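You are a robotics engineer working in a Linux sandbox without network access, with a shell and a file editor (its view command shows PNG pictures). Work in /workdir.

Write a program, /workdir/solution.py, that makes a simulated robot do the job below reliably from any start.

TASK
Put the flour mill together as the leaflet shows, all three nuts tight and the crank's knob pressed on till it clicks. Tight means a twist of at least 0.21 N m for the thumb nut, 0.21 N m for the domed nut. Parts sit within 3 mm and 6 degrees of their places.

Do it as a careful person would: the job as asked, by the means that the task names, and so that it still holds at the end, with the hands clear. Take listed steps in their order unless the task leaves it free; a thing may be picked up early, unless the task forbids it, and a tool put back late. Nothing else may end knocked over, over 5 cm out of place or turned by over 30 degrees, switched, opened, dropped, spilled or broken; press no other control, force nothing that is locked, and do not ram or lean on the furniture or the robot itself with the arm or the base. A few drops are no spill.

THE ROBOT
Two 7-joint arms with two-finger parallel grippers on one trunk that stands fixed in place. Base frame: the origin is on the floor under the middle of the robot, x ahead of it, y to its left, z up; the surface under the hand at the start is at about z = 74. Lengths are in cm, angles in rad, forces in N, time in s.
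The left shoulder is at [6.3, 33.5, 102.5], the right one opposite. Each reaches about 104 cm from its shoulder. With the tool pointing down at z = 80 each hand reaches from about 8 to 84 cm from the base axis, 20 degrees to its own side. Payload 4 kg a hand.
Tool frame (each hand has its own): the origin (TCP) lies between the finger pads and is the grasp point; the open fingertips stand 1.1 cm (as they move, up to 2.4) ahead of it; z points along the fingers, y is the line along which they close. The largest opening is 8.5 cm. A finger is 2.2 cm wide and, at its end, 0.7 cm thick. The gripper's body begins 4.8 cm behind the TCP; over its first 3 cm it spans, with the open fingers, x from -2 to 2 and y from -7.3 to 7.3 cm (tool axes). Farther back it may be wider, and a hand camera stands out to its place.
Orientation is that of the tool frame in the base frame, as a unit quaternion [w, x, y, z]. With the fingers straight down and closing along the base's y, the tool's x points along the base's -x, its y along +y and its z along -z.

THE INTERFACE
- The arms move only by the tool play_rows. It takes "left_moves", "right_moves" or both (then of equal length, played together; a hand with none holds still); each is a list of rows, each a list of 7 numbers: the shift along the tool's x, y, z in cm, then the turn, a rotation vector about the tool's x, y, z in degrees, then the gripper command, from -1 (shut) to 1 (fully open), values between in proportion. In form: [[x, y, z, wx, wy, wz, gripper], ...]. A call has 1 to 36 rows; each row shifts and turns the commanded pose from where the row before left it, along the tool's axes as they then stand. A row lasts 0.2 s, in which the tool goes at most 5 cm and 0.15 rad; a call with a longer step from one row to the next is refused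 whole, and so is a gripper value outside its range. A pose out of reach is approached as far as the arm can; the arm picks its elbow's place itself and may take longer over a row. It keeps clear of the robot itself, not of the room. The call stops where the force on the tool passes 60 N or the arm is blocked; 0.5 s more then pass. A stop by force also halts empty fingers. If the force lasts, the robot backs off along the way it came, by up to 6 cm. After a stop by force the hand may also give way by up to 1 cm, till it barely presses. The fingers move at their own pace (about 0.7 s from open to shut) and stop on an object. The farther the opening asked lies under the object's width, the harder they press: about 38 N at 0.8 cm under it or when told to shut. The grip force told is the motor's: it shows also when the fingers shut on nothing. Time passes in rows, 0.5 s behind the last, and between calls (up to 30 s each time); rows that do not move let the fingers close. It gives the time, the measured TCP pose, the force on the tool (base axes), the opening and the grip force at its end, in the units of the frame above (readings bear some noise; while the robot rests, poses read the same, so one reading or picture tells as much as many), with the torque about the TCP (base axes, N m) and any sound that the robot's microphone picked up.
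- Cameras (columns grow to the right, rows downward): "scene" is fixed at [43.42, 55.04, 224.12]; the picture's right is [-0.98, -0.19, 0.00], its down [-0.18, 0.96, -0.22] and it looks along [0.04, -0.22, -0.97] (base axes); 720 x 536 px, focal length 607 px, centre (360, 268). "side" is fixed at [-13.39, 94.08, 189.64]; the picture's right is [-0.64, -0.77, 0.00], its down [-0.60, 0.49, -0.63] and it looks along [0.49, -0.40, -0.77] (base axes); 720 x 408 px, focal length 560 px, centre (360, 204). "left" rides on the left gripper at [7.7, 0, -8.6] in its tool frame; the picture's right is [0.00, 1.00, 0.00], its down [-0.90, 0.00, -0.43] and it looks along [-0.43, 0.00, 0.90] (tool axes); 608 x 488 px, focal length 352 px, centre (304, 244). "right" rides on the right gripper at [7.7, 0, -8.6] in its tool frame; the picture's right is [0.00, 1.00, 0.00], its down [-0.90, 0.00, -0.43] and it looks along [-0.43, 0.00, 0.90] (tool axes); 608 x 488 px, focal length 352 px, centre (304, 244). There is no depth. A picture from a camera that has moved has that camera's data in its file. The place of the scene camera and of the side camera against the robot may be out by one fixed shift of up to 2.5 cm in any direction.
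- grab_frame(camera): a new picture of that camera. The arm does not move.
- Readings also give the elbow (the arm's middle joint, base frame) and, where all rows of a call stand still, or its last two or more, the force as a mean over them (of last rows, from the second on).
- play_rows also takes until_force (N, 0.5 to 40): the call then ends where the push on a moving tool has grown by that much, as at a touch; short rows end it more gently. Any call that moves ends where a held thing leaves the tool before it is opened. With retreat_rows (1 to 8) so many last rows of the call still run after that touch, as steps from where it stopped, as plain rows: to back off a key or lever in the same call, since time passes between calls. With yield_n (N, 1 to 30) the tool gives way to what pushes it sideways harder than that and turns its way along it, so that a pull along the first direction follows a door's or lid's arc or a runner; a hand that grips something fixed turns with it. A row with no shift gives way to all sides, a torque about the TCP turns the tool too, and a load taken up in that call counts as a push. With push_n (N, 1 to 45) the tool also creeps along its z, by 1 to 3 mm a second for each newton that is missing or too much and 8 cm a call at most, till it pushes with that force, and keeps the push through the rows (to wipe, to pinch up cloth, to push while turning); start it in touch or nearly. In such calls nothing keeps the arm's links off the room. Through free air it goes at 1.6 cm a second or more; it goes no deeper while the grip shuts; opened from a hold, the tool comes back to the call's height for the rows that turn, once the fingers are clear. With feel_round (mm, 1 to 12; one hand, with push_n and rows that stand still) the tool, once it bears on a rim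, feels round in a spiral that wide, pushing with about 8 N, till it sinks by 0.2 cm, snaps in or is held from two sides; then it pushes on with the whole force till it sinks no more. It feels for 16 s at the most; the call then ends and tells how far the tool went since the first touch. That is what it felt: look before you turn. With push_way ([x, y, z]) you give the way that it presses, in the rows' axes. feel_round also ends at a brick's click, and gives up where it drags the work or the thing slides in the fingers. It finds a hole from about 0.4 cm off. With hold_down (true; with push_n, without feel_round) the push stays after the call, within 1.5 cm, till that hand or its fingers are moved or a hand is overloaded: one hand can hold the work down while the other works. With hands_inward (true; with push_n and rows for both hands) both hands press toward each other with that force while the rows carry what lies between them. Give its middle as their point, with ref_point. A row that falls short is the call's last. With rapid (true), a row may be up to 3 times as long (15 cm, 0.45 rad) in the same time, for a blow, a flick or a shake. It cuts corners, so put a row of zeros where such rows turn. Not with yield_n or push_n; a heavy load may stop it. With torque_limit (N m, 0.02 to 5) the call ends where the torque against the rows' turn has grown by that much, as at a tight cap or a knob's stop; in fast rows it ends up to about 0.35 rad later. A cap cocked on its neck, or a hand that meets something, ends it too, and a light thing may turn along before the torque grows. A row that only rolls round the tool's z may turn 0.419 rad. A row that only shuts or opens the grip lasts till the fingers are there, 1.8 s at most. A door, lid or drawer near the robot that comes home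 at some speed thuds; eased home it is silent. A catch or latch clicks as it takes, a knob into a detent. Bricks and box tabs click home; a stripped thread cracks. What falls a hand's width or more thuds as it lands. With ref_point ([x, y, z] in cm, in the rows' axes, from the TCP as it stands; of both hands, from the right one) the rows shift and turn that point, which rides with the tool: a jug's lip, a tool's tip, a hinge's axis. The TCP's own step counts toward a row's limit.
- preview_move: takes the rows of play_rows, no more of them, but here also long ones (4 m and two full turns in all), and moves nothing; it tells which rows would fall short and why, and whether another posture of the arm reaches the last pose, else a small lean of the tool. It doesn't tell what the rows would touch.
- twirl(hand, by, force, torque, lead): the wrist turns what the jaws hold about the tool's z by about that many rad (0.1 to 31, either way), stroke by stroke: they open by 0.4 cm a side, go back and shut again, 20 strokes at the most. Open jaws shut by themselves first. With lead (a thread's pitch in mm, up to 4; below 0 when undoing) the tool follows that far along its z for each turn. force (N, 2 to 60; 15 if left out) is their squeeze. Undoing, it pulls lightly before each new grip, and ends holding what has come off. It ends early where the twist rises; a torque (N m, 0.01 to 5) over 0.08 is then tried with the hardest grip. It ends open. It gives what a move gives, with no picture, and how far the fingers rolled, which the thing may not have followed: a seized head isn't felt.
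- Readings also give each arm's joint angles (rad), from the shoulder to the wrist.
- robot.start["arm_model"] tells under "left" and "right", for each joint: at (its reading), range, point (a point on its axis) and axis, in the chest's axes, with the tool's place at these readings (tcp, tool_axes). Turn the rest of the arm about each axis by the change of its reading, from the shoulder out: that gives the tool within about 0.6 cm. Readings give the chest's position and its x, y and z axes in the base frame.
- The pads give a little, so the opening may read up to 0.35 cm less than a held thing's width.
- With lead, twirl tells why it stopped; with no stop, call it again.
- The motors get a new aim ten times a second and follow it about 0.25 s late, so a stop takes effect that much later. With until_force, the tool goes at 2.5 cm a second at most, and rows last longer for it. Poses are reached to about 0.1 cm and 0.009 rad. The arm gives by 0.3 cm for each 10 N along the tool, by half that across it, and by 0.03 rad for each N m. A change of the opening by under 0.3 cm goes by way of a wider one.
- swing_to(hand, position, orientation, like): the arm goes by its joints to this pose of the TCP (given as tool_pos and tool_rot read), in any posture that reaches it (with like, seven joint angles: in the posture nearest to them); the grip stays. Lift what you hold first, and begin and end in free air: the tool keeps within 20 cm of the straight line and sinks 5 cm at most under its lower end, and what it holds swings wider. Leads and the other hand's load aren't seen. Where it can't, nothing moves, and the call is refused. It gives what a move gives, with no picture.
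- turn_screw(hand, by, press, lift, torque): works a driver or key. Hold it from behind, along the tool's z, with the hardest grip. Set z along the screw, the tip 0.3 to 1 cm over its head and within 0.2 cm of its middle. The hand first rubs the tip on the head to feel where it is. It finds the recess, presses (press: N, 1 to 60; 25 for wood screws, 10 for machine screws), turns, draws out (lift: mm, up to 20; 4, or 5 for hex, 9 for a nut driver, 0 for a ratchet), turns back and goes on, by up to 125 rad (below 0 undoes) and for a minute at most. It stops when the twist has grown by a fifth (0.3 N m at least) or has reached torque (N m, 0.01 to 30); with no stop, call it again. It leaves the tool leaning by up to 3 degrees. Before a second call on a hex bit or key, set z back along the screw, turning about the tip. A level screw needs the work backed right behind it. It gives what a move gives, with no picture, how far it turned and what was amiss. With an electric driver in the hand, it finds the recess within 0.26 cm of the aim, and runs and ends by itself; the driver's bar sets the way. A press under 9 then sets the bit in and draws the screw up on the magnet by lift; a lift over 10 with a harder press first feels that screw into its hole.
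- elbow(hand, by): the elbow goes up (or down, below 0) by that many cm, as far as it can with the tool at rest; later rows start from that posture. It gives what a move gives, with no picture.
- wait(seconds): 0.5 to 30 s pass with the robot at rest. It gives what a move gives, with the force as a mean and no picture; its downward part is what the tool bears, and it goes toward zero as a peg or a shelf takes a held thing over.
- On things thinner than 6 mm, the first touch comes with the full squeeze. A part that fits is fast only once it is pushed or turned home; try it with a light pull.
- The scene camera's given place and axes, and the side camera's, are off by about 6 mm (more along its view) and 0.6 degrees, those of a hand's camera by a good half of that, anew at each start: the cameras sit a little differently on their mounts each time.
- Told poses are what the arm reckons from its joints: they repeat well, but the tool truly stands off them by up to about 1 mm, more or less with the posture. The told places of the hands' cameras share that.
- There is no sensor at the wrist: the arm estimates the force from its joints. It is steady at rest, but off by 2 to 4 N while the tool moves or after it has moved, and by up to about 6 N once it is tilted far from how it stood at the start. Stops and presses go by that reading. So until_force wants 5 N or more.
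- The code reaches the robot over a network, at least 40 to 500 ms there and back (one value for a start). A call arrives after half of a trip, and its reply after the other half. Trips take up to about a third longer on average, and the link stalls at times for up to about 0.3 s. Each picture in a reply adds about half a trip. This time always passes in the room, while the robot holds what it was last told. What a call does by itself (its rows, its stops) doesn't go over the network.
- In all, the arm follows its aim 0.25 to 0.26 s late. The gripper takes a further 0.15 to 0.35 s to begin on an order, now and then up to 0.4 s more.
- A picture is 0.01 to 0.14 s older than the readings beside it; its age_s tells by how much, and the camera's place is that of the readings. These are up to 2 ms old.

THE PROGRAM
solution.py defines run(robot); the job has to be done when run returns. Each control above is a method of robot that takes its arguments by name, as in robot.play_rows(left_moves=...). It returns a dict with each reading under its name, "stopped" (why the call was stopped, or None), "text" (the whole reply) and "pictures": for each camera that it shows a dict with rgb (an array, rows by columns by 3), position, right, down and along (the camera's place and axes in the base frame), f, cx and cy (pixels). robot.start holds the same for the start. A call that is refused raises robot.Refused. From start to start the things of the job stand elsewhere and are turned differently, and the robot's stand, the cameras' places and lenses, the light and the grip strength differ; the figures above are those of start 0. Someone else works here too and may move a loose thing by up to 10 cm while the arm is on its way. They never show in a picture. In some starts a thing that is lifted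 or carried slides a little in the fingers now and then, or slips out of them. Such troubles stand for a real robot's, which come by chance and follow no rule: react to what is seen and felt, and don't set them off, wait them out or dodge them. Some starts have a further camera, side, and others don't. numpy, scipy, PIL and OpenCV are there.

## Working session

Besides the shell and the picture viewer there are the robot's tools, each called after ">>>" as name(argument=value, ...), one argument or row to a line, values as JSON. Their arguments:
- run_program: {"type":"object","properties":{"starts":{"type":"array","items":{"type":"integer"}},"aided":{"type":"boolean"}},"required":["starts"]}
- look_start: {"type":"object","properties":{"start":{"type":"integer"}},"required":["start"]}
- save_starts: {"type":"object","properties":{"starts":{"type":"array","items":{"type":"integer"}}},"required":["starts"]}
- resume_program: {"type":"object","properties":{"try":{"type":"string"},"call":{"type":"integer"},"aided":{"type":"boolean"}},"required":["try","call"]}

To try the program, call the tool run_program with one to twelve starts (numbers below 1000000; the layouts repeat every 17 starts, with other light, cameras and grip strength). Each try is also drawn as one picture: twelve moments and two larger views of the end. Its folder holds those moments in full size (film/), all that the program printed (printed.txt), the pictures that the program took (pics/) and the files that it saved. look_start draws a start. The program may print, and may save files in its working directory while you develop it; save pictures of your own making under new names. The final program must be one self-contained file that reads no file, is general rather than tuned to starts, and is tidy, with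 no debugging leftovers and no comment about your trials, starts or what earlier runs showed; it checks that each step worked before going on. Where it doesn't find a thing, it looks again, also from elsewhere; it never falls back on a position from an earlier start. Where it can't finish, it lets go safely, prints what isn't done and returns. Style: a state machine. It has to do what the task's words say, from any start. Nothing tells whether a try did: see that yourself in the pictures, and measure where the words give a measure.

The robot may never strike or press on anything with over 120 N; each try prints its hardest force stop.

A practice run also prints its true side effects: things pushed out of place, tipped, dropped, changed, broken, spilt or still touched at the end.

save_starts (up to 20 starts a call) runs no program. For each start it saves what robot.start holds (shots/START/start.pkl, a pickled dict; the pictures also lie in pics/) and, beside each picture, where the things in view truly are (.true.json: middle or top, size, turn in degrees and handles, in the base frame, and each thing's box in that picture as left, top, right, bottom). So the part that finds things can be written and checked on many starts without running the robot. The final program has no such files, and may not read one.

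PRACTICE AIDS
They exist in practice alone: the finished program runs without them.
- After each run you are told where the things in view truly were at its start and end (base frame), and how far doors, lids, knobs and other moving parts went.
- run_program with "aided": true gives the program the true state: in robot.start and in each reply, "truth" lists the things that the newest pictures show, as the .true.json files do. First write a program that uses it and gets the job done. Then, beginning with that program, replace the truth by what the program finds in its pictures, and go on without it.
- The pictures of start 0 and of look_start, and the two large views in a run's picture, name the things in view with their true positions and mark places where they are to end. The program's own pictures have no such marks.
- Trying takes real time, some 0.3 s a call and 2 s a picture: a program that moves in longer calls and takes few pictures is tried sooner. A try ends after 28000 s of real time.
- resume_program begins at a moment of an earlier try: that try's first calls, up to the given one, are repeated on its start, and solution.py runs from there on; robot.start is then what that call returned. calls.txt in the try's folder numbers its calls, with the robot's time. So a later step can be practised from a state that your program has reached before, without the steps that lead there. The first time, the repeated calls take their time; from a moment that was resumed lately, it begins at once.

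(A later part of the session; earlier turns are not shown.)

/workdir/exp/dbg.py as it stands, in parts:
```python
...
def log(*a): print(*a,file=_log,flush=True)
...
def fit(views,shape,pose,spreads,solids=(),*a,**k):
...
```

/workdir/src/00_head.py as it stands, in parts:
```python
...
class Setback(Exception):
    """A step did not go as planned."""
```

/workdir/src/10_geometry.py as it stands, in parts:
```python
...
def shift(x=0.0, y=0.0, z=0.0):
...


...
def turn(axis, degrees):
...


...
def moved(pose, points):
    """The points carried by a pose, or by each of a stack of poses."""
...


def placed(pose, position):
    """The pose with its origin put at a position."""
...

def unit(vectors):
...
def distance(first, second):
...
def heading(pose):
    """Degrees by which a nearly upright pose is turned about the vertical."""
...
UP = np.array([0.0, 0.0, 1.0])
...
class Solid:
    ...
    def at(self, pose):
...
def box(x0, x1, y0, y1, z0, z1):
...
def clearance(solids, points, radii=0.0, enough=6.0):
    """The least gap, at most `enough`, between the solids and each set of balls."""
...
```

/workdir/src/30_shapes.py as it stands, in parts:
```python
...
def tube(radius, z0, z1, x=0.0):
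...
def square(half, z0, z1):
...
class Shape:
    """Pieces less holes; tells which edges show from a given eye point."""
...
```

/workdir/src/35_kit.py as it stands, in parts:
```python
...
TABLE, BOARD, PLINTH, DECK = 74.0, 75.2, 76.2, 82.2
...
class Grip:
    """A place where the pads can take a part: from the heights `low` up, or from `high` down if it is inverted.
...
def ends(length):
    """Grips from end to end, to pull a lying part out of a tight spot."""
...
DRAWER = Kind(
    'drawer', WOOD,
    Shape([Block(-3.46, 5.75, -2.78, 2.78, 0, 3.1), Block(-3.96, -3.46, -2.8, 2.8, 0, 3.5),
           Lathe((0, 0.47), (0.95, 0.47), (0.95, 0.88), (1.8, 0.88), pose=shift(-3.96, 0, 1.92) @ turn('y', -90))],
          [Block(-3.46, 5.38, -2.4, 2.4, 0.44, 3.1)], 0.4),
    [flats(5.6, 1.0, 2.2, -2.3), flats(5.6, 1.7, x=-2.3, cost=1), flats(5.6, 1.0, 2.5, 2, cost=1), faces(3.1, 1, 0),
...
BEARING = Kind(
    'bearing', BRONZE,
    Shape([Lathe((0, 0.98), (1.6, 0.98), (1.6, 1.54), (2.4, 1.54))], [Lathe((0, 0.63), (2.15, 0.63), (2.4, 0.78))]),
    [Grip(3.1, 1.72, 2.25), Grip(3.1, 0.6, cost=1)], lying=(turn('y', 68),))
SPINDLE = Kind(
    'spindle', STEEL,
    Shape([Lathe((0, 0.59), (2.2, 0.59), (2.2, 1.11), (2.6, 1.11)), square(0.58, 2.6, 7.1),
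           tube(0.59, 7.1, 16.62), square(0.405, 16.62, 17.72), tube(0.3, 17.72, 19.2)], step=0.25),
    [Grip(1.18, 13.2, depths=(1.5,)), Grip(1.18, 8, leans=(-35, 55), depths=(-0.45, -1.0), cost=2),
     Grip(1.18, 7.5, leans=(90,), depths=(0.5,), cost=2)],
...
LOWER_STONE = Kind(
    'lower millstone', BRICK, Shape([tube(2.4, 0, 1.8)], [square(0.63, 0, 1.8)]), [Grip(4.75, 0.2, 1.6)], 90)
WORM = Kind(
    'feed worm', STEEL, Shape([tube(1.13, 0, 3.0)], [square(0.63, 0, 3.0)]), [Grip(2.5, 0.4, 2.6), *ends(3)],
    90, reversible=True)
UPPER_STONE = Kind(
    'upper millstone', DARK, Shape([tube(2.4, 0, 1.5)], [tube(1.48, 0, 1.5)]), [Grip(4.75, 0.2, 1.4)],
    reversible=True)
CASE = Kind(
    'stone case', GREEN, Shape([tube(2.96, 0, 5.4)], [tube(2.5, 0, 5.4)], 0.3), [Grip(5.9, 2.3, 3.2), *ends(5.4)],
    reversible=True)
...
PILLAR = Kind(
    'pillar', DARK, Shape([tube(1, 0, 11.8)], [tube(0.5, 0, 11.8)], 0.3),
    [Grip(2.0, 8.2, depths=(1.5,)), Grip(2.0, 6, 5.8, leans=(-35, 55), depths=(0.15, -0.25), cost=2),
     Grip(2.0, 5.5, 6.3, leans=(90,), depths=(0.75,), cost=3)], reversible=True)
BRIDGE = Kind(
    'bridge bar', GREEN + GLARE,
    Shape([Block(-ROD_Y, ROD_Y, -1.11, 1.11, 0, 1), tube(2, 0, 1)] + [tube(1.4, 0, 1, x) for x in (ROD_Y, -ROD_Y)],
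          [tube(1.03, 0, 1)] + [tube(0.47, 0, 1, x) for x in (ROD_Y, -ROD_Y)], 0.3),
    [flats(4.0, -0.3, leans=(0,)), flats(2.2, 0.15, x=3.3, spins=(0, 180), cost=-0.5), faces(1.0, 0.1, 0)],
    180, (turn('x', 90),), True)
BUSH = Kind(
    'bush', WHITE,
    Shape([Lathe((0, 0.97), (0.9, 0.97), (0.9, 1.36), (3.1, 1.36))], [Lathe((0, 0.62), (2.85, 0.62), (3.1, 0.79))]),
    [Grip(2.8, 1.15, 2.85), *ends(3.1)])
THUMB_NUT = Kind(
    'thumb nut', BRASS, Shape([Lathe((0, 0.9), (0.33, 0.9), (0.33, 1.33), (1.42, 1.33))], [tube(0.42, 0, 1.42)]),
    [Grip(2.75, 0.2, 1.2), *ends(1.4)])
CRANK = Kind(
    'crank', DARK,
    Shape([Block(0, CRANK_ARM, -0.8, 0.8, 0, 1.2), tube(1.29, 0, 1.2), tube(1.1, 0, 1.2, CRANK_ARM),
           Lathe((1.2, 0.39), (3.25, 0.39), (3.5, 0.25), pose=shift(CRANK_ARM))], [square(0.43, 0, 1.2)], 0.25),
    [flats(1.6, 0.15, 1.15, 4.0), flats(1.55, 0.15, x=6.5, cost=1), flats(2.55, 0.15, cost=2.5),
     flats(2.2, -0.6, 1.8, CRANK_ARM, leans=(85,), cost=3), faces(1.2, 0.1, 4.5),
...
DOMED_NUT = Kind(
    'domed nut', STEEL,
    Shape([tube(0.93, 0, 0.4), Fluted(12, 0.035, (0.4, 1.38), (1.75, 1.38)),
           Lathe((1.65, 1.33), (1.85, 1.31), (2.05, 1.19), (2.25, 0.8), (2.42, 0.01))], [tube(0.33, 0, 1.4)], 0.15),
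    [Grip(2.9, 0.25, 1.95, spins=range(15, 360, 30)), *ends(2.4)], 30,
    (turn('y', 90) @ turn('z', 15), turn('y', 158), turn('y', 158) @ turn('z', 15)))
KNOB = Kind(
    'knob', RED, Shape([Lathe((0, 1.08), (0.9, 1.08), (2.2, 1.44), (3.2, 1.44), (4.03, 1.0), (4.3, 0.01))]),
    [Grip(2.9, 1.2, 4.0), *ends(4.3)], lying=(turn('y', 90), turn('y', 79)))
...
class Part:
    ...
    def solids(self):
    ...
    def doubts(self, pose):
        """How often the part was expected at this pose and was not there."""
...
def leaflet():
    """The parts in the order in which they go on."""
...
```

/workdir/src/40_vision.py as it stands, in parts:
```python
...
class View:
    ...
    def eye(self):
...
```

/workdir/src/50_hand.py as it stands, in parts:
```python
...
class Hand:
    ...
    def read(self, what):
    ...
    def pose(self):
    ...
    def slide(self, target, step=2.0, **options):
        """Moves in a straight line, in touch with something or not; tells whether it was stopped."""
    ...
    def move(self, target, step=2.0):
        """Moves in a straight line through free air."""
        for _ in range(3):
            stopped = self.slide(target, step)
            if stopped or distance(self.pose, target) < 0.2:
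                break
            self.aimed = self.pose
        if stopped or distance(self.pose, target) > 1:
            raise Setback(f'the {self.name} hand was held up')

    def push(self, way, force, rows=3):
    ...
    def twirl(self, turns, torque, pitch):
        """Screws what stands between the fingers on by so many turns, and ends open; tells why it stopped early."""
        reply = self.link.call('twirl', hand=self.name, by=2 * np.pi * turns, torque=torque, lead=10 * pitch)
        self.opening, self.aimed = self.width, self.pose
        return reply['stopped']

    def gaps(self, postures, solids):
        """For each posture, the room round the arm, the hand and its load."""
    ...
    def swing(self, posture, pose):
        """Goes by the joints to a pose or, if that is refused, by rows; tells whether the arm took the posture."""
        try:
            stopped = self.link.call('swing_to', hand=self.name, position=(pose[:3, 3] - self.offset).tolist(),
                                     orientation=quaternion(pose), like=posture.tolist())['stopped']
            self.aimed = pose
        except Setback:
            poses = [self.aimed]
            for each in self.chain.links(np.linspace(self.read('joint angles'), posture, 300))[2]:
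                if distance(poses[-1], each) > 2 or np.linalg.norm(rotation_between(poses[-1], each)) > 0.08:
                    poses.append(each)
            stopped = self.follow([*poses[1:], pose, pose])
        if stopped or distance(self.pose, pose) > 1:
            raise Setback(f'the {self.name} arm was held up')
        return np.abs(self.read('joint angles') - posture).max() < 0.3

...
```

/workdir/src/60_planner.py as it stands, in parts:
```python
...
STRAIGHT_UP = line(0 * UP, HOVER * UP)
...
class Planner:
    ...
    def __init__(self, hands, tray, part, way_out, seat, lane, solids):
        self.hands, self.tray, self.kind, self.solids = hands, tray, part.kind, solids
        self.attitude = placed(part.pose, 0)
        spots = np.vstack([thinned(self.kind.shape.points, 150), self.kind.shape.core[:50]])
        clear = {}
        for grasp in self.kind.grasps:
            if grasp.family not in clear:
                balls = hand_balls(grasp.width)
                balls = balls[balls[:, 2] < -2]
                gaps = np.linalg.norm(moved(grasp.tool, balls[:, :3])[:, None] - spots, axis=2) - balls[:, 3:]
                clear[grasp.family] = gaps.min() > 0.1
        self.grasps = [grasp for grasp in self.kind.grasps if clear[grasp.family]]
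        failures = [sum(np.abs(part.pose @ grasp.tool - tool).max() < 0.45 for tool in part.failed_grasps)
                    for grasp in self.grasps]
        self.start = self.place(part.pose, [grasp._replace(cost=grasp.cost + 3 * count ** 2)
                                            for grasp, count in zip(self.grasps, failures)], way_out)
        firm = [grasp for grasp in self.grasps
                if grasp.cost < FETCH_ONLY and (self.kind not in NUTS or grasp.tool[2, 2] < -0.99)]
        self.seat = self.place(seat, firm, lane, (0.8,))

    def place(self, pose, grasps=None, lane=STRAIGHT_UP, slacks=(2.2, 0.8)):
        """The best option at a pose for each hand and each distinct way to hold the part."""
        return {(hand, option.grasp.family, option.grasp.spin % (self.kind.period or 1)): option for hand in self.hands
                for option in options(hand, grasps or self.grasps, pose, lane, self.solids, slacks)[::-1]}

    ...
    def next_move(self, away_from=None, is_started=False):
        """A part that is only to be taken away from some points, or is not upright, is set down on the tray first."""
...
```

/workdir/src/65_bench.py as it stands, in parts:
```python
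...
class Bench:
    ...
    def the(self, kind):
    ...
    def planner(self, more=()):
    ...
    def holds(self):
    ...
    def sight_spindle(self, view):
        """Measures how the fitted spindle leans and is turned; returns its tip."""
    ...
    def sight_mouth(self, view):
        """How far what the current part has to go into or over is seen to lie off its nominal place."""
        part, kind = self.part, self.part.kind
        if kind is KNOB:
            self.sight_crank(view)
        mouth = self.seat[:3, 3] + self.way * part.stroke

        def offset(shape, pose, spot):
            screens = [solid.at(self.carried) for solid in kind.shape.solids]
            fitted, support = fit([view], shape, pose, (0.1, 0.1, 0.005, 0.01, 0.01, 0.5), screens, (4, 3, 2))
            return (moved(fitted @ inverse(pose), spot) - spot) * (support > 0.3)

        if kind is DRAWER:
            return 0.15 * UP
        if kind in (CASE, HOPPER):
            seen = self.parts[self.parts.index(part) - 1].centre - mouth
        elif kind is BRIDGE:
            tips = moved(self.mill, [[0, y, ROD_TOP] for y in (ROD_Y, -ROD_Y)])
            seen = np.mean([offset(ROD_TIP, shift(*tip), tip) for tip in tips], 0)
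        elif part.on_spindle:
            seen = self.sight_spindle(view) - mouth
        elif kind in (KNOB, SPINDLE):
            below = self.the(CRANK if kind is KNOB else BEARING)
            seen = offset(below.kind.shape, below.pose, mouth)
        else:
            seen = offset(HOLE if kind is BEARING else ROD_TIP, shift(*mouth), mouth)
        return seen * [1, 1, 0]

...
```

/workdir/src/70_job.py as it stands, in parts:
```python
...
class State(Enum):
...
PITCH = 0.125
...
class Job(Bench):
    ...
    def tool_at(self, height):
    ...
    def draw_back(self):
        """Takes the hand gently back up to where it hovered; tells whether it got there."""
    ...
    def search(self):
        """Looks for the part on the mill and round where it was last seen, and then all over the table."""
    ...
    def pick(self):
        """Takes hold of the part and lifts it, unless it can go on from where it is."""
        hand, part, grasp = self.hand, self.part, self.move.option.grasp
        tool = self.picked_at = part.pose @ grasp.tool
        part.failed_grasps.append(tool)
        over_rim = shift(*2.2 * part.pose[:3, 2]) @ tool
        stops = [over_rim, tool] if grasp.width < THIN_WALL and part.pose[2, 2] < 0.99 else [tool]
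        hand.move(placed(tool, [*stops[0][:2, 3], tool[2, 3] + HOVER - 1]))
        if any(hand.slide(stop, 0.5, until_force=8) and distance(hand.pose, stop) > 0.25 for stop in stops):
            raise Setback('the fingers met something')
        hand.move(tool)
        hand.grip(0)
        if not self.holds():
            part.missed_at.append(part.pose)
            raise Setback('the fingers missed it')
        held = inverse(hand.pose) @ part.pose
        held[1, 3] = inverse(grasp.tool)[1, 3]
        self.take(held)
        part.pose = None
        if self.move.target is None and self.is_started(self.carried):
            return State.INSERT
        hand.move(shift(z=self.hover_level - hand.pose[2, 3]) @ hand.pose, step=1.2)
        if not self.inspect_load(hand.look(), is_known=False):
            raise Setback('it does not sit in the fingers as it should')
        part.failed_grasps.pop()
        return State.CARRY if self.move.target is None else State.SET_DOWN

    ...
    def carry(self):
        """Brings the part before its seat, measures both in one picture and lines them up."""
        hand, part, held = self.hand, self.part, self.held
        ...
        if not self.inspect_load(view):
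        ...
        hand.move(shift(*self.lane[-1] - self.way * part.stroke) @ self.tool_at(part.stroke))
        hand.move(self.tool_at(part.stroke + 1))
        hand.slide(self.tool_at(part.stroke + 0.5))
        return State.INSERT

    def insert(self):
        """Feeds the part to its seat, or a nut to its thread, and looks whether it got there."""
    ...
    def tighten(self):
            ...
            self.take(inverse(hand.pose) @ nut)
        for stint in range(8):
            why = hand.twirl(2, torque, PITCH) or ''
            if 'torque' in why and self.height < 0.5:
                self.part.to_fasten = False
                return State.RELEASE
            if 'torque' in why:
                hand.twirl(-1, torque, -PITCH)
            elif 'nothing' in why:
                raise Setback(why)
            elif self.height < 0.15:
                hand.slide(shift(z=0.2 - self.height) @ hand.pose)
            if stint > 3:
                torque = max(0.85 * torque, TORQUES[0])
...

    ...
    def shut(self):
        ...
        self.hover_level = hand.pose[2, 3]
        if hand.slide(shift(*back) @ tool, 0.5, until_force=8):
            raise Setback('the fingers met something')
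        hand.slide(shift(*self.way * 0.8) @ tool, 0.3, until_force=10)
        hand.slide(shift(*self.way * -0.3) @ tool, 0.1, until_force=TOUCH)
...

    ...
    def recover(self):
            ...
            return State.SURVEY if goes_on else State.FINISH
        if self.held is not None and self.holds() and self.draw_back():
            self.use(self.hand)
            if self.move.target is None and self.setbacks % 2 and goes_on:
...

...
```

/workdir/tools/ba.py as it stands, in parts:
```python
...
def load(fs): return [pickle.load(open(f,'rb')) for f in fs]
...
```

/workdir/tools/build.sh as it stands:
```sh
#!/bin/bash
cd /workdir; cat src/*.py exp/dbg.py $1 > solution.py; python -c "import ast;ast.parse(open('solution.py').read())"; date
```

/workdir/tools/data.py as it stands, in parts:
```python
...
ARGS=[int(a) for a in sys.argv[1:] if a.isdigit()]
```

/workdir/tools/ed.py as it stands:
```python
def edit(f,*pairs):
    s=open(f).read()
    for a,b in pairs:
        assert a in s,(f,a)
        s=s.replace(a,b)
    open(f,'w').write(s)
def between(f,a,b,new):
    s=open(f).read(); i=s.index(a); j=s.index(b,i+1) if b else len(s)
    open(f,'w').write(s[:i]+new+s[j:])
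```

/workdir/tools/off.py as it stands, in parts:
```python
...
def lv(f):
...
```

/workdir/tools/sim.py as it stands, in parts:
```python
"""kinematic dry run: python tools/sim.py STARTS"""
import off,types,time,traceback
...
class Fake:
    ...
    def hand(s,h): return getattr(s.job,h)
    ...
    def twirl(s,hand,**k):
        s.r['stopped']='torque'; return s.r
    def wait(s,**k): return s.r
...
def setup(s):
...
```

```bash
cd /workdir && export OMP_NUM_THREADS=1 OPENBLAS_NUM_THREADS=1; cat > tools/t9.py <<'E'
import sys; sys.path.insert(0,'/workdir/tools')
from off import *
import collections
R=collections.defaultdict(list)
num=lambda s: np.array([float(x) for x in s.split()])
def fits(r):
    F=[]; f=open(r+'/fits.pkl','rb')
    try:
        while 1: F.append(pickle.load(f))
    except Exception: pass
    return F
K={k.name:k for k in globals().values() if isinstance(k,Kind)} if 0 else {k.name:k for k in (LOWER_STONE,WORM,UPPER_STONE,BUSH)}
for r in sorted(glob.glob('runs/014_start*')+glob.glob('runs/012_start*')):
    L=open(r+'/log.txt').read().split('\n'); mv=None; F=fits(r)
    for i,l in enumerate(L):
        if l.startswith('    move'): mv=l
        if l.startswith('CARRY'):
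            name=re.match(r'CARRY (.*) cpu',l)[1]; j=i+1; blk=[]
            while j<len(L) and L[j].startswith(' '): blk.append(L[j]); j+=1
            b='\n'.join(blk); m=re.search(r'lead_in \[(.*)\]',b); t=re.search(r'look v(\d+)',b); e=re.search(r'fit inspect_load \w+ sup \S+ c \[(.*?)\]',b)
            if not(m and t and e) or 'sight_spindle' not in b or name not in K: continue
            n=int(t[1]); v=lv(f'{r}/v{n:03d}.pkl'); d=v.d; mill=pickle.load(open(f'{r}/v{n+1:03d}.pkl','rb'))['mill']
            T={x['name']:x for x in d['truth'] or []}; sp=[x for k,x in T.items() if 'spindle' in k]; pt=[x for k,x in T.items() if name in k]
            if not(sp and pt): continue
            eh=(moved(d['mill'],num(e[1]))-pt[0]['centre'])[:2]
            guess=[x for x in F if x[0]==n and x[2]=='sight_spindle'][0][4]
            foot=placed(mill,guess[:3,3]); screens=[box(-6.3,6.3,-9.7,9.7,BOARD,DECK-.1).at(mill)]+[s.at(v.tool@d['held']) for s in K[name].shape.solids]
            for p in leaflet():
                if p.kind is K[name]: break
                if p.kind not in (SPINDLE,DRAWER): screens+=[s.at(mill@p.seat) for s in p.kind.shape.solids]
            row=[]
            up=shift(*guess[:3,3])@turn('z',heading(guess))
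            for mode in range(4):
                if mode==0: p,s=fit([v],SPINDLE.shape,guess,(.03,.03,.02,.5,.5,2),screens,(4,3,2),foot)
                elif mode==1: p,s=fit([v],SPINDLE.shape,guess,(.03,.03,.15,.5,.5,2),screens,(4,3,2),foot)
                elif mode==2: p,s=fit([v],SPINDLE.shape,guess,(.08,.08,.15,.5,.5,2),screens,(4,3,2),foot)
                else: p,s=fit([v],SPINDLE.shape,guess,(.03,.03,.02,.5,.5,2),screens,(4,3,2),foot)
                tip=moved(p,SPINDLE.shape.high*UP)
                if mode==3:
                    nom=moved(mill,[0,0,100.]); ray=unit(tip-v.eye); w=np.array([1,1,1.])
                    tip=tip-ray*(((tip-nom)*w)@ray)/((ray*w)@ray)
                row.append(np.linalg.norm(tip[:2]-sp[0]['centre'][:2]-eh))
            R[name,re.search(r'fam \(\d, \d+, (-?\d+)',mv)[1]].append(row)
for k,v in sorted(R.items()):
    v=np.array(v); print(k,len(v),'rms',np.sqrt((v**2).mean(0)).round(2),'max',v.max(0).round(2))
E
python tools/t9.py; python - <<'E'
import glob,re,numpy as np
X=[]
for f in glob.glob('/workdir/runs/014*/log.txt'):
    for l in open(f):
        m=re.search(r'swing.* part \[(.*?)\]',l)
        if m: X.append([float(x) for x in m[1].split()])
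X=np.array(X); print(len(X),'beyond front edge',(X[:,0]<-23).sum(),'x<-20',(X[:,0]<-20).sum(),'x>10',(X[:,0]>10).sum(),'|y|>52',(abs(X[:,1])>52).sum(),'z>106',(X[:,2]>106).sum(),'z>110',(X[:,2]>110).sum())
E
grep -h "no longer\|left the\|leaves\|slipped\|dropped" runs/014*/log.txt | grep "#" | sed -E 's/ +/ /g' | cut -c1-150
```

```text
('bush', '0') 15 rms [0.07 0.07 0.07 0.07] max [0.13 0.13 0.13 0.12]
('bush', '15') 3 rms [0.11 0.11 0.11 0.11] max [0.14 0.14 0.14 0.14]
('bush', '25') 2 rms [0.07 0.07 0.07 0.07] max [0.08 0.08 0.08 0.08]
('feed worm', '-35') 5 rms [0.26 0.26 0.26 0.2 ] max [0.41 0.4  0.41 0.3 ]
('feed worm', '55') 15 rms [0.06 0.06 0.06 0.06] max [0.1 0.1 0.1 0.1]
('feed worm', '70') 2 rms [0.04 0.04 0.04 0.04] max [0.05 0.05 0.05 0.04]
('lower millstone', '-35') 4 rms [0.2  0.2  0.2  0.15] max [0.39 0.39 0.38 0.29]
('lower millstone', '55') 15 rms [0.07 0.07 0.07 0.07] max [0.1 0.1 0.1 0.1]
('lower millstone', '70') 1 rms [0.03 0.03 0.03 0.02] max [0.03 0.03 0.03 0.02]
('upper millstone', '-35') 9 rms [0.1  0.09 0.09 0.1 ] max [0.21 0.18 0.18 0.15]
('upper millstone', '55') 12 rms [0.07 0.07 0.07 0.08] max [0.16 0.16 0.16 0.16]
783 beyond front edge 2 x<-20 14 x>10 40 |y|>52 1 z>106 93 z>110 23
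 #202 450s l swing [-2.86 19.53 95.58] F [0 0 0] w 0.0 part [-3.22 19.04 93.3 ] stopped (left hand): the held thing left the tool; the commanded pose 
 #251 565s l swing [ 0.21 27.96 94.83] F [2 0 0] w 0.0 part [ 0.9 29. 92.22] stopped (left hand): the held thing left the tool; the commanded pose is 
 #303 683s l play_7 [ 3.27 42.13 82.89] F [ 1 0 -1] w 0.0 part [ 3.84 42.7 80.57] stopped in row 7 (left hand): the held thing left the tool; the comm
 #354 798s l swing [-13.89 29.49 104. ] F [-1 -1 -2] w 0.0 part [-13.86 28.93 99.72] stopped (left hand): the held thing left the tool; the commanded 
 #481 1104s l swing [-16.65 -24.64 90.03] F [-1 1 -1] w 0.0 part [-16.66 -27.96 87.47] stopped (left hand): the held thing left the tool; the commande
 #214 453s r swing [-15.34 -0.9 89.91] F [-1 -2 0] w 0.0 part [-15.17 -0.1 87.5 ] stopped (right hand): the held thing left the tool; the commanded po
 #325 701s l swing [-1.83 23.19 97.87] F [ 0 -3 0] w 0.0 part [-1.91 23.25 93.33] stopped (left hand): the held thing left the tool; the commanded pos
 #527 1117s l play_7 [ -7.22 -13.53 83.62] F [ 2 -1 2] w 0.0 part [ -7.22 -13.51 81.04] stopped in row 7 (left hand): the held thing left the tool; th
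 #197 491s l play_7 [ 1.8 41.44 83.14] F [ 0 4 -2] w 0.0 part [ 2.34 40.7 81.18] stopped in row 7 (left hand): the held thing left the tool; the comma
 #220 538s l swing [ 6. 18.69 94.88] F [ 0 -1 -1] w 0.0 part [ 6.46 18.75 92.31] stopped (left hand): the held thing left the tool; the commanded pose
 #306 674s l swing [-13.78 29.74 104.11] F [ 0 0 -2] w 0.0 part [-13.83 29.13 99.79] stopped (left hand): the held thing left the tool; the commanded 
 #229 553s l swing [-14.86 -40.75 103.96] F [ 0 1 -1] w 0.0 part [-14.69 -41.03 99.7 ] stopped (left hand): the held thing left the tool; the commande
 #526 1272s l play_7 [-16.68 -24.7 84.11] F [0 1 1] w 0.0 part [-16.68 -27.98 81.51] stopped in row 7 (left hand): the held thing left the tool; the c
 #682 1953s l swing [ 12.32 -15.89 109.02] F [0 3 2] w 0.0 part [ 13.49 -15.23 108.06] stopped (left hand): the held thing left the tool; the commande
 #633 1756s l play_14 {'until_force': 7.0} [ -0.6 -4.11 103.1 ] F [-1 -1 2] w 0.0 part [-0.57 -0.24 99.78] stopped in row 1 (left hand): the held thin
 #193 434s l swing [-2.44 46.23 96.99] F [1 0 0] w 0.0 part [-2.45 46.23 94.68] stopped (left hand): the held thing left the tool; the commanded pose 
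 #429 982s l swing [ -5.59 -14.83 101.53] F [ 1 -1 -1] w 0.0 part [ -5.62 -11.5 98.98] stopped (left hand): the held thing left the tool; the commande
 #195 489s l swing [-13.36 31.19 95.54] F [-1 -1 2] w 0.0 part [-13.32 30.89 92.56] stopped (left hand): the held thing left the tool; the commanded p
 #97 245s l swing [-2.34 19.96 84.21] F [ 1 2 -1] w 0.0 part [ 0.01 19.99 81.21] stopped (left hand): the held thing left the tool; the commanded pose
 #461 1132s l play_7 [ -2.97 -29.01 83.38] F [2 0 0] w 0.0 part [ -2.97 -28.98 80.84] stopped in row 7 (left hand): the held thing left the tool; the 
```

```bash
cd /workdir && python - <<'E'
exec(open('tools/ed.py').read())
edit('src/50_hand.py',
('''            stopped = self.slide(target, step)
            if stopped or distance(self.pose, target) < 0.2:
                break
            self.aimed = self.pose
        if stopped or distance(self.pose, target) > 1:
            raise Setback(f'the {self.name} hand was held up')
''','''            stopped = self.slide(target, step) or np.linalg.norm(self.read('ft_force')) > 20
            if stopped or distance(self.pose, target) < 0.2:
                break
            self.aimed = self.pose
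        if stopped or distance(self.pose, target) > 1:
            raise Setback(f'the {self.name} hand stopped short')

    def ease(self, target):
        """Moves in a straight line close to things, ready to stop at a touch."""
        for _ in range(2):
            if not self.slide(target, 0.5, until_force=8) or distance(self.pose, target) < 0.25:
                return
        raise Setback(f'the {self.name} hand stopped short')
'''),
('''        """Screws what stands between the fingers on by so many turns, and ends open; tells why it stopped early."""
''','''        """Screws what stands between the fingers on, and ends open; tells the turns made and why it stopped early."""
'''),
('''        return reply['stopped']

    def gaps''','''        return reply.get('fingers rolled', 0) / (2 * np.pi), reply['stopped'] or ''

    def gaps'''),
("arm was held up","arm stopped short"))
edit('src/70_job.py',
('''        if any(hand.slide(stop, 0.5, until_force=8) and distance(hand.pose, stop) > 0.25 for stop in stops):
            raise Setback('the fingers met something')
''','''        for stop in stops:
            hand.ease(stop)
'''),
('''        hand.move(self.tool_at(part.stroke + 1))
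''','''        hand.ease(self.tool_at(part.stroke + 1))
'''),
('''        if hand.slide(shift(*back) @ tool, 0.5, until_force=8):
            raise Setback('the fingers met something')
''','''        hand.ease(shift(*back) @ tool)
'''),
('''        for stint in range(8):
            why = hand.twirl(2, torque, PITCH) or ''
            if 'torque' in why and self.height < 0.5:
                self.part.to_fasten = False
                return State.RELEASE
            if 'torque' in why:
                hand.twirl(-1, torque, -PITCH)
            elif 'nothing' in why:
                raise Setback(why)
            elif self.height < 0.15:
                hand.slide(shift(z=0.2 - self.height) @ hand.pose)
''','''        height = self.height
        for stint in range(8):
            turns, why = hand.twirl(2, torque, PITCH)
            height = max(min(height - turns * PITCH, self.height), 0.2)
            if 'torque' in why and height < 0.5:
                self.part.to_fasten = False
                return State.RELEASE
            if 'torque' in why:
                height -= hand.twirl(-1, torque, -PITCH)[0] * PITCH
            elif 'nothing' in why:
                raise Setback(why)
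            if not -0.05 < self.height - height < 0.15:
                hand.slide(shift(z=height - self.height) @ hand.pose)
'''),
('''        if self.held is not None and self.holds() and self.draw_back():
''','''        if self.held is not None and not self.holds():
            print(f'The {self.part.kind.name} has left the fingers.')
        elif self.held is not None and self.draw_back():
'''))
edit('src/65_bench.py',
('''            seen = self.sight_spindle(view) - mouth
''','''            ray = unit(self.sight_spindle(view) - view.eye)
            seen = view.eye + ray * (ray @ (mouth - view.eye)) - mouth
'''))
edit('src/60_planner.py',
('''        self.start = self.place(part.pose, [grasp._replace(cost=grasp.cost + 3 * count ** 2)
                                            for grasp, count in zip(self.grasps, failures)], way_out)
''','''        grasps = [grasp._replace(cost=grasp.cost + 3 * count ** 2) for grasp, count in zip(self.grasps, failures)]
        is_awkward = part.doubts(part.pose) > 0
        self.start = self.place(part.pose, grasps, way_out, *((2.2, 0.8, 0.4), -0.05) * is_awkward)
'''))
E
grep -n "TOUCH" runs/014_start40/log.txt | head -0; grep -h -A1 "^PICK" -A3 runs/014*/log.txt runs/012*/log.txt | grep "until_force': 8" | grep -c TOUCH; grep -h -A3 "^PICK" runs/014*/log.txt runs/012*/log.txt | grep -c "until_force': 8"; grep -h -B1 "fingers met" runs/01[234]*/log.txt | grep TOUCH | cut -c1-120
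```

```text
17
483
  #489 1448s l play_11 {'until_force': 8} [ 9.42 -0.31 77.59] F [ 0  0 -1] w 4.81  TOUCH 
  #506 1476s l play_10 {'until_force': 8} [ 9.34 -0.37 77.56] F [-1  0 -1] w 4.71  TOUCH 
  #523 1504s l play_10 {'until_force': 8} [ 9.31 -0.32 77.58] F [ 0  0 -1] w 4.71  TOUCH 
  #584 1629s l play_11 {'until_force': 8} [ 9.36 -0.34 77.56] F [0 0 1] w 4.71  TOUCH 
  #601 1659s l play_11 {'until_force': 8} [ 9.3  -0.31 77.56] F [ 1  0 -1] w 4.77  TOUCH 
  #618 1689s l play_10 {'until_force': 8} [ 9.26 -0.34 77.55] F [0 0 0] w 4.71  TOUCH 
  #678 1811s l play_10 {'until_force': 8} [ 9.3  -0.36 77.52] F [ 0  1 -1] w 4.71  TOUCH 
  #569 1389s l play_11 {'until_force': 8} [  9.1  -13.57  77.33] F [0 2 2] w 5.0  TOUCH 
  #542 1549s l play_10 {'until_force': 8} [  8.05 -23.79  78.07] F [ 0  0 -1] w 4.83  TOUCH 
  #558 1601s l play_11 {'until_force': 8} [  8.18 -23.74  78.05] F [0 1 1] w 4.72  TOUCH 
  #574 1654s l play_10 {'until_force': 8} [  8.24 -23.85  78.04] F [0 0 0] w 4.72  TOUCH 
  #632 1795s l play_10 {'until_force': 8} [  8.4  -23.9   77.99] F [ 0  1 -1] w 4.72  TOUCH 
  #648 1848s l play_10 {'until_force': 8} [  8.67 -24.07  78.05] F [0 1 2] w 4.72  TOUCH 
  #664 1900s l play_10 {'until_force': 8} [  8.89 -24.05  78.12] F [ 2 -1  0] w 4.72  TOUCH 
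  #722 2042s l play_11 {'until_force': 8} [  8.81 -24.07  78.1 ] F [ 0 -1  1] w 4.77  TOUCH 
  #532 984s l play_11 {'until_force': 8} [-8.51 19.09 84.42] F [-1  0  3] w 2.53  TOUCH 
  #554 1019s l play_11 {'until_force': 8} [-15.48  14.44  84.15] F [-2 -1  3] w 2.53  TOUCH 
  #576 1055s l play_11 {'until_force': 8} [-8.11 18.91 84.77] F [0 0 4] w 2.53  TOUCH 
  #598 1090s l play_11 {'until_force': 8} [-14.14  15.72  84.04] F [-2  0  6] w 2.56  TOUCH 
  #620 1122s l play_11 {'until_force': 8} [-14.38  14.63  84.25] F [ 0 -1  3] w 2.56  TOUCH 
  #517 1137s l play_11 {'until_force': 8} [-6.07 18.71 85.14] F [ 0  4 -1] w 2.56  TOUCH 
  #837 1817s r play_10 {'until_force': 8} [-18.81 -14.02  81.14] F [-1 -1  0] w 2.02  TOUCH 
  #856 1880s l play_10 {'until_force': 8} [-18.39 -14.18  81.55] F [-2  1 -1] w 3.46  TOUCH 
  #875 1944s r play_10 {'until_force': 8} [-18.82 -14.    81.14] F [ 0  0 -2] w 2.05  TOUCH 
  #891 1998s r play_11 {'until_force': 8} [-19.08 -13.9   80.95] F [-1 -2  0] w 3.38  TOUCH 
  #910 2063s l play_10 {'until_force': 8} [-18.31 -14.18  81.78] F [0 2 1] w 3.46  TOUCH 
  #929 2125s r play_11 {'until_force': 8} [-18.39 -14.22  81.66] F [-1  0  2] w 3.46  TOUCH 
  #948 2187s l play_10 {'until_force': 8} [-18.29 -14.19  81.88] F [0 1 1] w 3.46  TOUCH 
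  #967 2251s r play_10 {'until_force': 8} [-18.72 -14.07  81.17] F [ 0 -1 -1] w 2.02  TOUCH 
  #986 2313s l play_11 {'until_force': 8} [-18.38 -14.2   81.78] F [-1  1  1] w 3.38  TOUCH 
  #109 256s l play_11 {'until_force': 8} [-6.02 19.3  84.89] F [2 1 2] w 2.55  TOUCH {'head pan, tilt': [0.414, 0.997]}
  #131 297s l play_10 {'until_force': 8} [-7.6  18.91 84.88] F [2 0 1] w 2.6  TOUCH {'head pan, tilt': [0.414, 0.997]}
  #153 339s l play_10 {'until_force': 8} [-8.45 18.82 84.76] F [3 0 3] w 2.55  TOUCH {'head pan, tilt': [0.414, 0.997]}
  #175 397s l play_11 {'until_force': 8} [-14.14  15.97  84.94] F [1 0 2] w 2.53  TOUCH {'head pan, tilt': [0.414, 0.997
  #196 437s l play_10 {'until_force': 8} [-5.7  18.74 85.44] F [1 2 2] w 2.53  TOUCH {'head pan, tilt': [0.414, 0.997]}
  #94 233s l play_10 {'until_force': 8} [-1.98 26.67 79.59] F [1 2 0] w 7.85  TOUCH 
  #109 269s l play_10 {'until_force': 8} [-1.93 26.47 78.99] F [1 1 2] w 7.85  TOUCH 
```

```bash
cd /workdir && python - <<'E'
exec(open('tools/ed.py').read())
edit('src/50_hand.py',
('''        for _ in range(2):
            if not self.slide(target, 0.5, until_force=8) or distance(self.pose, target) < 0.25:
                return
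        raise Setback(f'the {self.name} hand stopped short')
''','''        if self.slide(target, 0.5, until_force=8) and distance(self.pose, target) > 0.25:
            raise Setback(f'the {self.name} hand stopped short')
'''))
edit('src/60_planner.py',
('''        is_awkward = part.doubts(part.pose) > 0
        self.start = self.place(part.pose, grasps, way_out, *((2.2, 0.8, 0.4), -0.05) * is_awkward)
''','''        slacks, margin = ((2.2, 0.8, 0.45), -0.05) if part.doubts(part.pose) else ((2.2, 0.8), 0.25)
        self.start = self.place(part.pose, grasps, way_out, slacks, margin)
'''),
('''    def place(self, pose, grasps=None, lane=STRAIGHT_UP, slacks=(2.2, 0.8)):''','''    def place(self, pose, grasps=None, lane=STRAIGHT_UP, slacks=(2.2, 0.8), margin=0.25):'''),
('''pose, lane, self.solids, slacks)[::-1]}''','''pose, lane, self.solids, slacks, margin)[::-1]}'''))
edit('tools/sim.py',("s.r['stopped']='torque'; return s.r","s.r['stopped']='torque'; s.r['fingers rolled']=40; return s.r"))
E
cat src/*.py | awk 'length>120' ; cat exp/drop.py; cat tools/sim2.py
```

```text
# ======== practice harness: let each part fall once, then see whether it is found and righted
import traceback
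_R=dict(rng=None,todo=None,cur=None,dropped=False,lost=0)
def _choose(self):
    if _R['todo'] is None:
        _R['rng']=np.random.default_rng(int(abs(self.link.robot.start['left_tool_pos'][0])*1000+abs(self.mill[1,3])*1000))
        _R['todo']=list(_R['rng'].permutation([0,1,2,3,4,5,6,7,8,9,11,12,13,14,15,15,16,17]))
    if _R['cur'] is None or self.setbacks>5:
        if _R['cur'] is not None: log('RESULT GAVEUP',_R['cur'].kind.name)
        if not _R['todo'] or self.link.readings['time_s']>2100: _R['end']=True; return State.FINISH
        _R.update(cur=self.parts[_R['todo'].pop()],dropped=False,lost=0); self.setbacks=self.effort=0; log('CASE',_R['cur'].kind.name)
    self.part=_R['cur']
    return State.SEARCH if self.part.pose is None else State.APPROACH
Job.choose=_choose
Bench.loose=property(lambda self:([_R['cur']] if _R['cur'] else [])+[p for p in self.parts if p is not _R['cur']])
_pick=Job.pick
def _pk(self):
    if _R['dropped'] and self.part is _R['cur'] and self.move.target is None:
        log('RESULT READY',self.part.kind.name,'setbacks',self.setbacks,_m(self.part.centre),round(angle(self.part.pose[:3,2],UP)),'v',_D['n']); _R['cur']=None; self.draw_back()
        return State.CHOOSE
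    return _pick(self)
Job.pick=_pk
def _carry(self):
    rng,hand=_R['rng'],self.hand; _D['state']='carry'
    for _ in range(12):
        here=moved(inverse(self.mill),hand.pose[:3,3]); u=rng.uniform(0,.7)
        p=moved(self.mill,[here[0]*(1-u),here[1]*(1-u),here[2]+rng.uniform(1,14)])
        T=placed(turn('z',rng.uniform(-40,40))@hand.pose@turn(rng.choice(['x','y']),rng.choice([0,0,-45,45,70])),p)
        b=np.vstack([hand_balls(hand.width),hand.load])
        if clearance(self.obstacles(hand),moved(T,b[:,:3]),b[:,3])<2: continue
        try: hand.travel(T,self.obstacles(hand)); break
        except Setback:
            if not self.holds(): break
    _R['dropped']=True; log('DROP',self.part.kind.name,_m(self.carried[:3,3]),round(angle(self.carried[:3,2],UP))); hand.grip(min(hand.width+2,8.5))
    raise Setback('let fall on purpose')
Job.carry=_carry
_search=Job.search
def _se(self):
    try: return _search(self)
    except Setback:
        self.setbacks+=9; raise
Job.search=_se
_finish=Job.finish
def _fi(self):
    if _R.get('end') or _R['cur'] is None: return _finish(self)
    self.setbacks=6; self.effort=0
    if self.held is not None: self.let_go()
    return State.CHOOSE
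Job.finish=_fi
print=lambda *a,**k: __import__('builtins').print(*a,**k) if 'file' in k else None
"""dry run of re-orientation from odd attitudes"""
from sim import *
C=[(BRIDGE,'x',90),(CRANK,'x',90),(CRANK,'x',-90),(CRANK,'y',192),(DRAWER,'x',90),(DRAWER,'x',180),(DRAWER,'y',90),(DRAWER,'y',53),(DRAWER,'x',30),(HOPPER,'x',180),(HOPPER,'y',70),(DOMED_NUT,'y',157),(THUMB_NUT,'y',180),(LOWER_STONE,'y',180),(BEARING,'y',180),(SPINDLE,'y',92),(PILLAR,'y',90),(CASE,'y',90),(BUSH,'y',180)]
rng=np.random.default_rng(ARGS[0])
for kind,ax,t in C:
    R,j=setup(ARGS[0]); p=j.the(kind)
    for q in j.parts[:j.parts.index(p)]: j.part=q; q.pose=j.home; q.fitted=True
    while 1:
        P=turn('z',rng.uniform(0,360))@turn(ax,t)@shift(*-kind.shape.centre); x,y=rng.uniform(-18,15),rng.uniform(-35,30); P=shift(x,y)@P
        pts=moved(P,kind.shape.points); P=j.mill@shift(z=(ground_level(pts)-pts[:,2]).max())@P
        if clearance(j.solids(p),moved(P,kind.shape.points)+.7*UP)>.6 and P[2,3]<82: break
    p.pose=P; o=''; state=State.APPROACH; j.part=p; t0=time.time(); j.hand=j.left
    for _ in range(30):
        R.state=state.name.lower()
        if state is State.SEARCH: c=p.centre; a=p.pose; u=twist(unit(np.cross(a[:3,2],UP))*np.radians(angle(a[:3,2],UP)))@a; p.pose=placed(u,[*a[:2,3],BOARD]); state=State.APPROACH; continue
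        try: state=getattr(j,R.state)()
        except Setback as e: o+=f' !!{R.state}: {e}'; break
        if state is State.CARRY and j.part is p: break
        if state is State.PICK: m=j.move; o+=f" {'' if j.part is p else j.part.kind.name[:4]+'*'}{m.hand.name[0]}{m.option.grasp.family[3]}/w{m.option.grasp.width}>"+('seat' if m.target is None else f"{angle(m.target[:3,2],UP):.0f}"+'T'*m.topples)
    print(kind.name[:8],ax,t,f'({x:.0f},{y:.0f}) {time.time()-t0:.0f}s',o,*R.notes,flush=True)
```

```bash
cd /workdir && export OMP_NUM_THREADS=1 OPENBLAS_NUM_THREADS=1; cat > tools/sim3.py <<'E'
"""is a part that rolled against something graspable? . normal, r relaxed only, X no"""
from sim import *
rng=np.random.default_rng(ARGS[0])
W={'front':((-16,(-8,8)),(1,0)),'side':(((-7,5),17),(0,-1)),'behind':((16,(-8,8)),(-1,0)),'edge':((16,(-14,-12)),(-1,0)),'leaf':((0,(22,40)),(1,0)),'wall':((18,(-40,10)),(1,0)),'stand':((-6,(-18,-16)),(1,0))}
KS=[BEARING,LOWER_STONE,WORM,UPPER_STONE,CASE,PILLAR,BUSH,THUMB_NUT,DOMED_NUT,KNOB,CRANK,BRIDGE,SPINDLE]
for kind in KS:
  o=''; t0=time.time()
  for name,(at,d) in W.items():
    o+=f' {name} '
    for att in (kind.lying[0],np.eye(4)):
        if att is not kind.lying[0] and kind in (PILLAR,SPINDLE): o+='-'; continue
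        R,j=setup(ARGS[0]); p=j.the(kind); i=j.parts.index(p)
        for q in j.parts[:i]: j.part=q; q.pose=j.home; q.fitted=True
        for q in j.parts[i+1:]:
            if q.kind not in(PILLAR,SPINDLE): q.pose=None
        x,y=[rng.uniform(*a) if isinstance(a,tuple) else a for a in at]
        P=shift(x,y)@turn('z',90*abs(d[0])+rng.uniform(-12,12))@att@shift(*-kind.shape.centre)
        pts=moved(P,kind.shape.points); lev=TABLE if x>8 else BOARD; P=shift(z=lev-pts[:,2].min())@P
        S=[s for s in j.solids(p) if s.pose[2,3]+np.abs(s.pose[2,:3])@s.half>lev+.3]
        for _ in range(200):
            if clearance(S,moved(j.mill@P,kind.shape.points))<.08: break
            P=shift(*.08*np.array(d))@P
        p.pose=j.mill@P; j.part=p; j.hand=j.left
        if j.planner().next_move().hand: o+='.'; continue
        p.missed_at.append(p.pose); o+='r' if j.planner().next_move().hand else 'X'
  print(f'{kind.name:16}',o,f'{time.time()-t0:.0f}s',flush=True)
E
(timeout 560 python tools/sim3.py 0 > /tmp/a.txt 2>&1 & timeout 560 python tools/sim3.py 3 > /tmp/b.txt 2>&1; wait); cat /tmp/a.txt /tmp/b.txt; nproc
```

```text
bearing           front r. side X. behind X. edge X. leaf X. wall X. stand X. 21s
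lower millstone   front r. side X. behind X. edge .. leaf r. wall X. stand .. 31s
feed worm         front .. side .. behind .r edge .r leaf .. wall .. stand .. 58s
upper millstone   front .. side X. behind X. edge .. leaf X. wall X. stand .. 9s
stone case        front .. side .. behind .. edge .. leaf .. wall .. stand .. 17s
pillar            front X- side .- behind X- edge r- leaf .- wall X- stand .- 13s
bush              front .. side .. behind .. edge .. leaf .. wall .. stand .. 27s
thumb nut         front .. side .. behind r. edge rr leaf .. wall .. stand .. 25s
domed nut         front .. side .. behind .. edge .r leaf .. wall .r stand .. 21s
knob              front .. side .. behind .r edge .. leaf .. wall .r stand .. 39s
crank             front .. side X. behind X. edge .r leaf X. wall XX stand X. 63s
bridge bar        front XX side .. behind XX edge .r leaf XX wall XX stand .. 41s
spindle           front X- side .- behind X- edge r- leaf r- wall X- stand .- 6s
bearing           front r. side X. behind X. edge .. leaf X. wall X. stand r. 16s
lower millstone   front r. side X. behind X. edge .. leaf X. wall X. stand .. 19s
feed worm         front .. side .. behind .r edge .r leaf .. wall .r stand .. 81s
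upper millstone   front .. side X. behind X. edge .. leaf X. wall X. stand .. 9s
stone case        front .. side .. behind .. edge .. leaf .. wall .. stand .. 17s
pillar            front r- side X- behind X- edge r- leaf X- wall X- stand .- 11s
bush              front .. side .. behind .. edge .. leaf .. wall .. stand .. 25s
thumb nut         front .. side .. behind .. edge .. leaf .. wall .r stand .. 24s
domed nut         front .. side .. behind .. edge .. leaf .. wall .. stand .. 19s
knob              front .. side .. behind .. edge .. leaf .. wall .. stand .. 36s
crank             front .. side X. behind X. edge .. leaf r. wall Xr stand X. 103s
bridge bar        front Xr side .X behind Xr edge .r leaf Xr wall XX stand .. 39s
spindle           front .- side r- behind X- edge r- leaf r- wall X- stand .- 9s
1
```

```bash
cd /workdir && export OMP_NUM_THREADS=1 OPENBLAS_NUM_THREADS=1; python - <<'E'
exec(open('tools/ed.py').read())
edit('src/35_kit.py',
("[Grip(3.1, 1.72, 2.25), Grip(3.1, 0.6, cost=1)], lying","[Grip(3.1, 1.72, 2.25), Grip(3.1, 0.6, cost=1), *ends(2.4)], lying"),
("""Shape([tube(2.4, 0, 1.8)], [square(0.63, 0, 1.8)]), [Grip(4.75, 0.2, 1.6)], 90)""",
 """Shape([tube(2.4, 0, 1.8)], [square(0.63, 0, 1.8)]),
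    [Grip(4.75, 0.2, 1.6), *ends(1.8)], 90)"""),
("""[Grip(4.75, 0.2, 1.4)],""","""[Grip(4.75, 0.2, 1.4), *ends(1.5)],"""))
E
cat src/*.py | awk 'length>120'; timeout 500 python tools/sim.py 0 3 10 15; tools/build.sh; rm -rf old/src_015; cp -r src old/src_015; df -h /workdir | tail -1; free -m | head -2
```

```text
The mill is put together.
0 51s calls 469 looks 106  hit-0.1:beari:insert hit-0.1:beari:release
The mill is put together.
3 46s calls 419 looks 100 
The mill is put together.
10 68s calls 518 looks 109  hit-0.1:beari:insert hit-0.1:beari:release
The mill is put together.
15 43s calls 475 looks 109 
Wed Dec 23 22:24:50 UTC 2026
/dev/vda        252G  8.0G   74G  10% /
               total        used        free      shared  buff/cache   available
Mem:            3984         387        3419          13         421        3597
```

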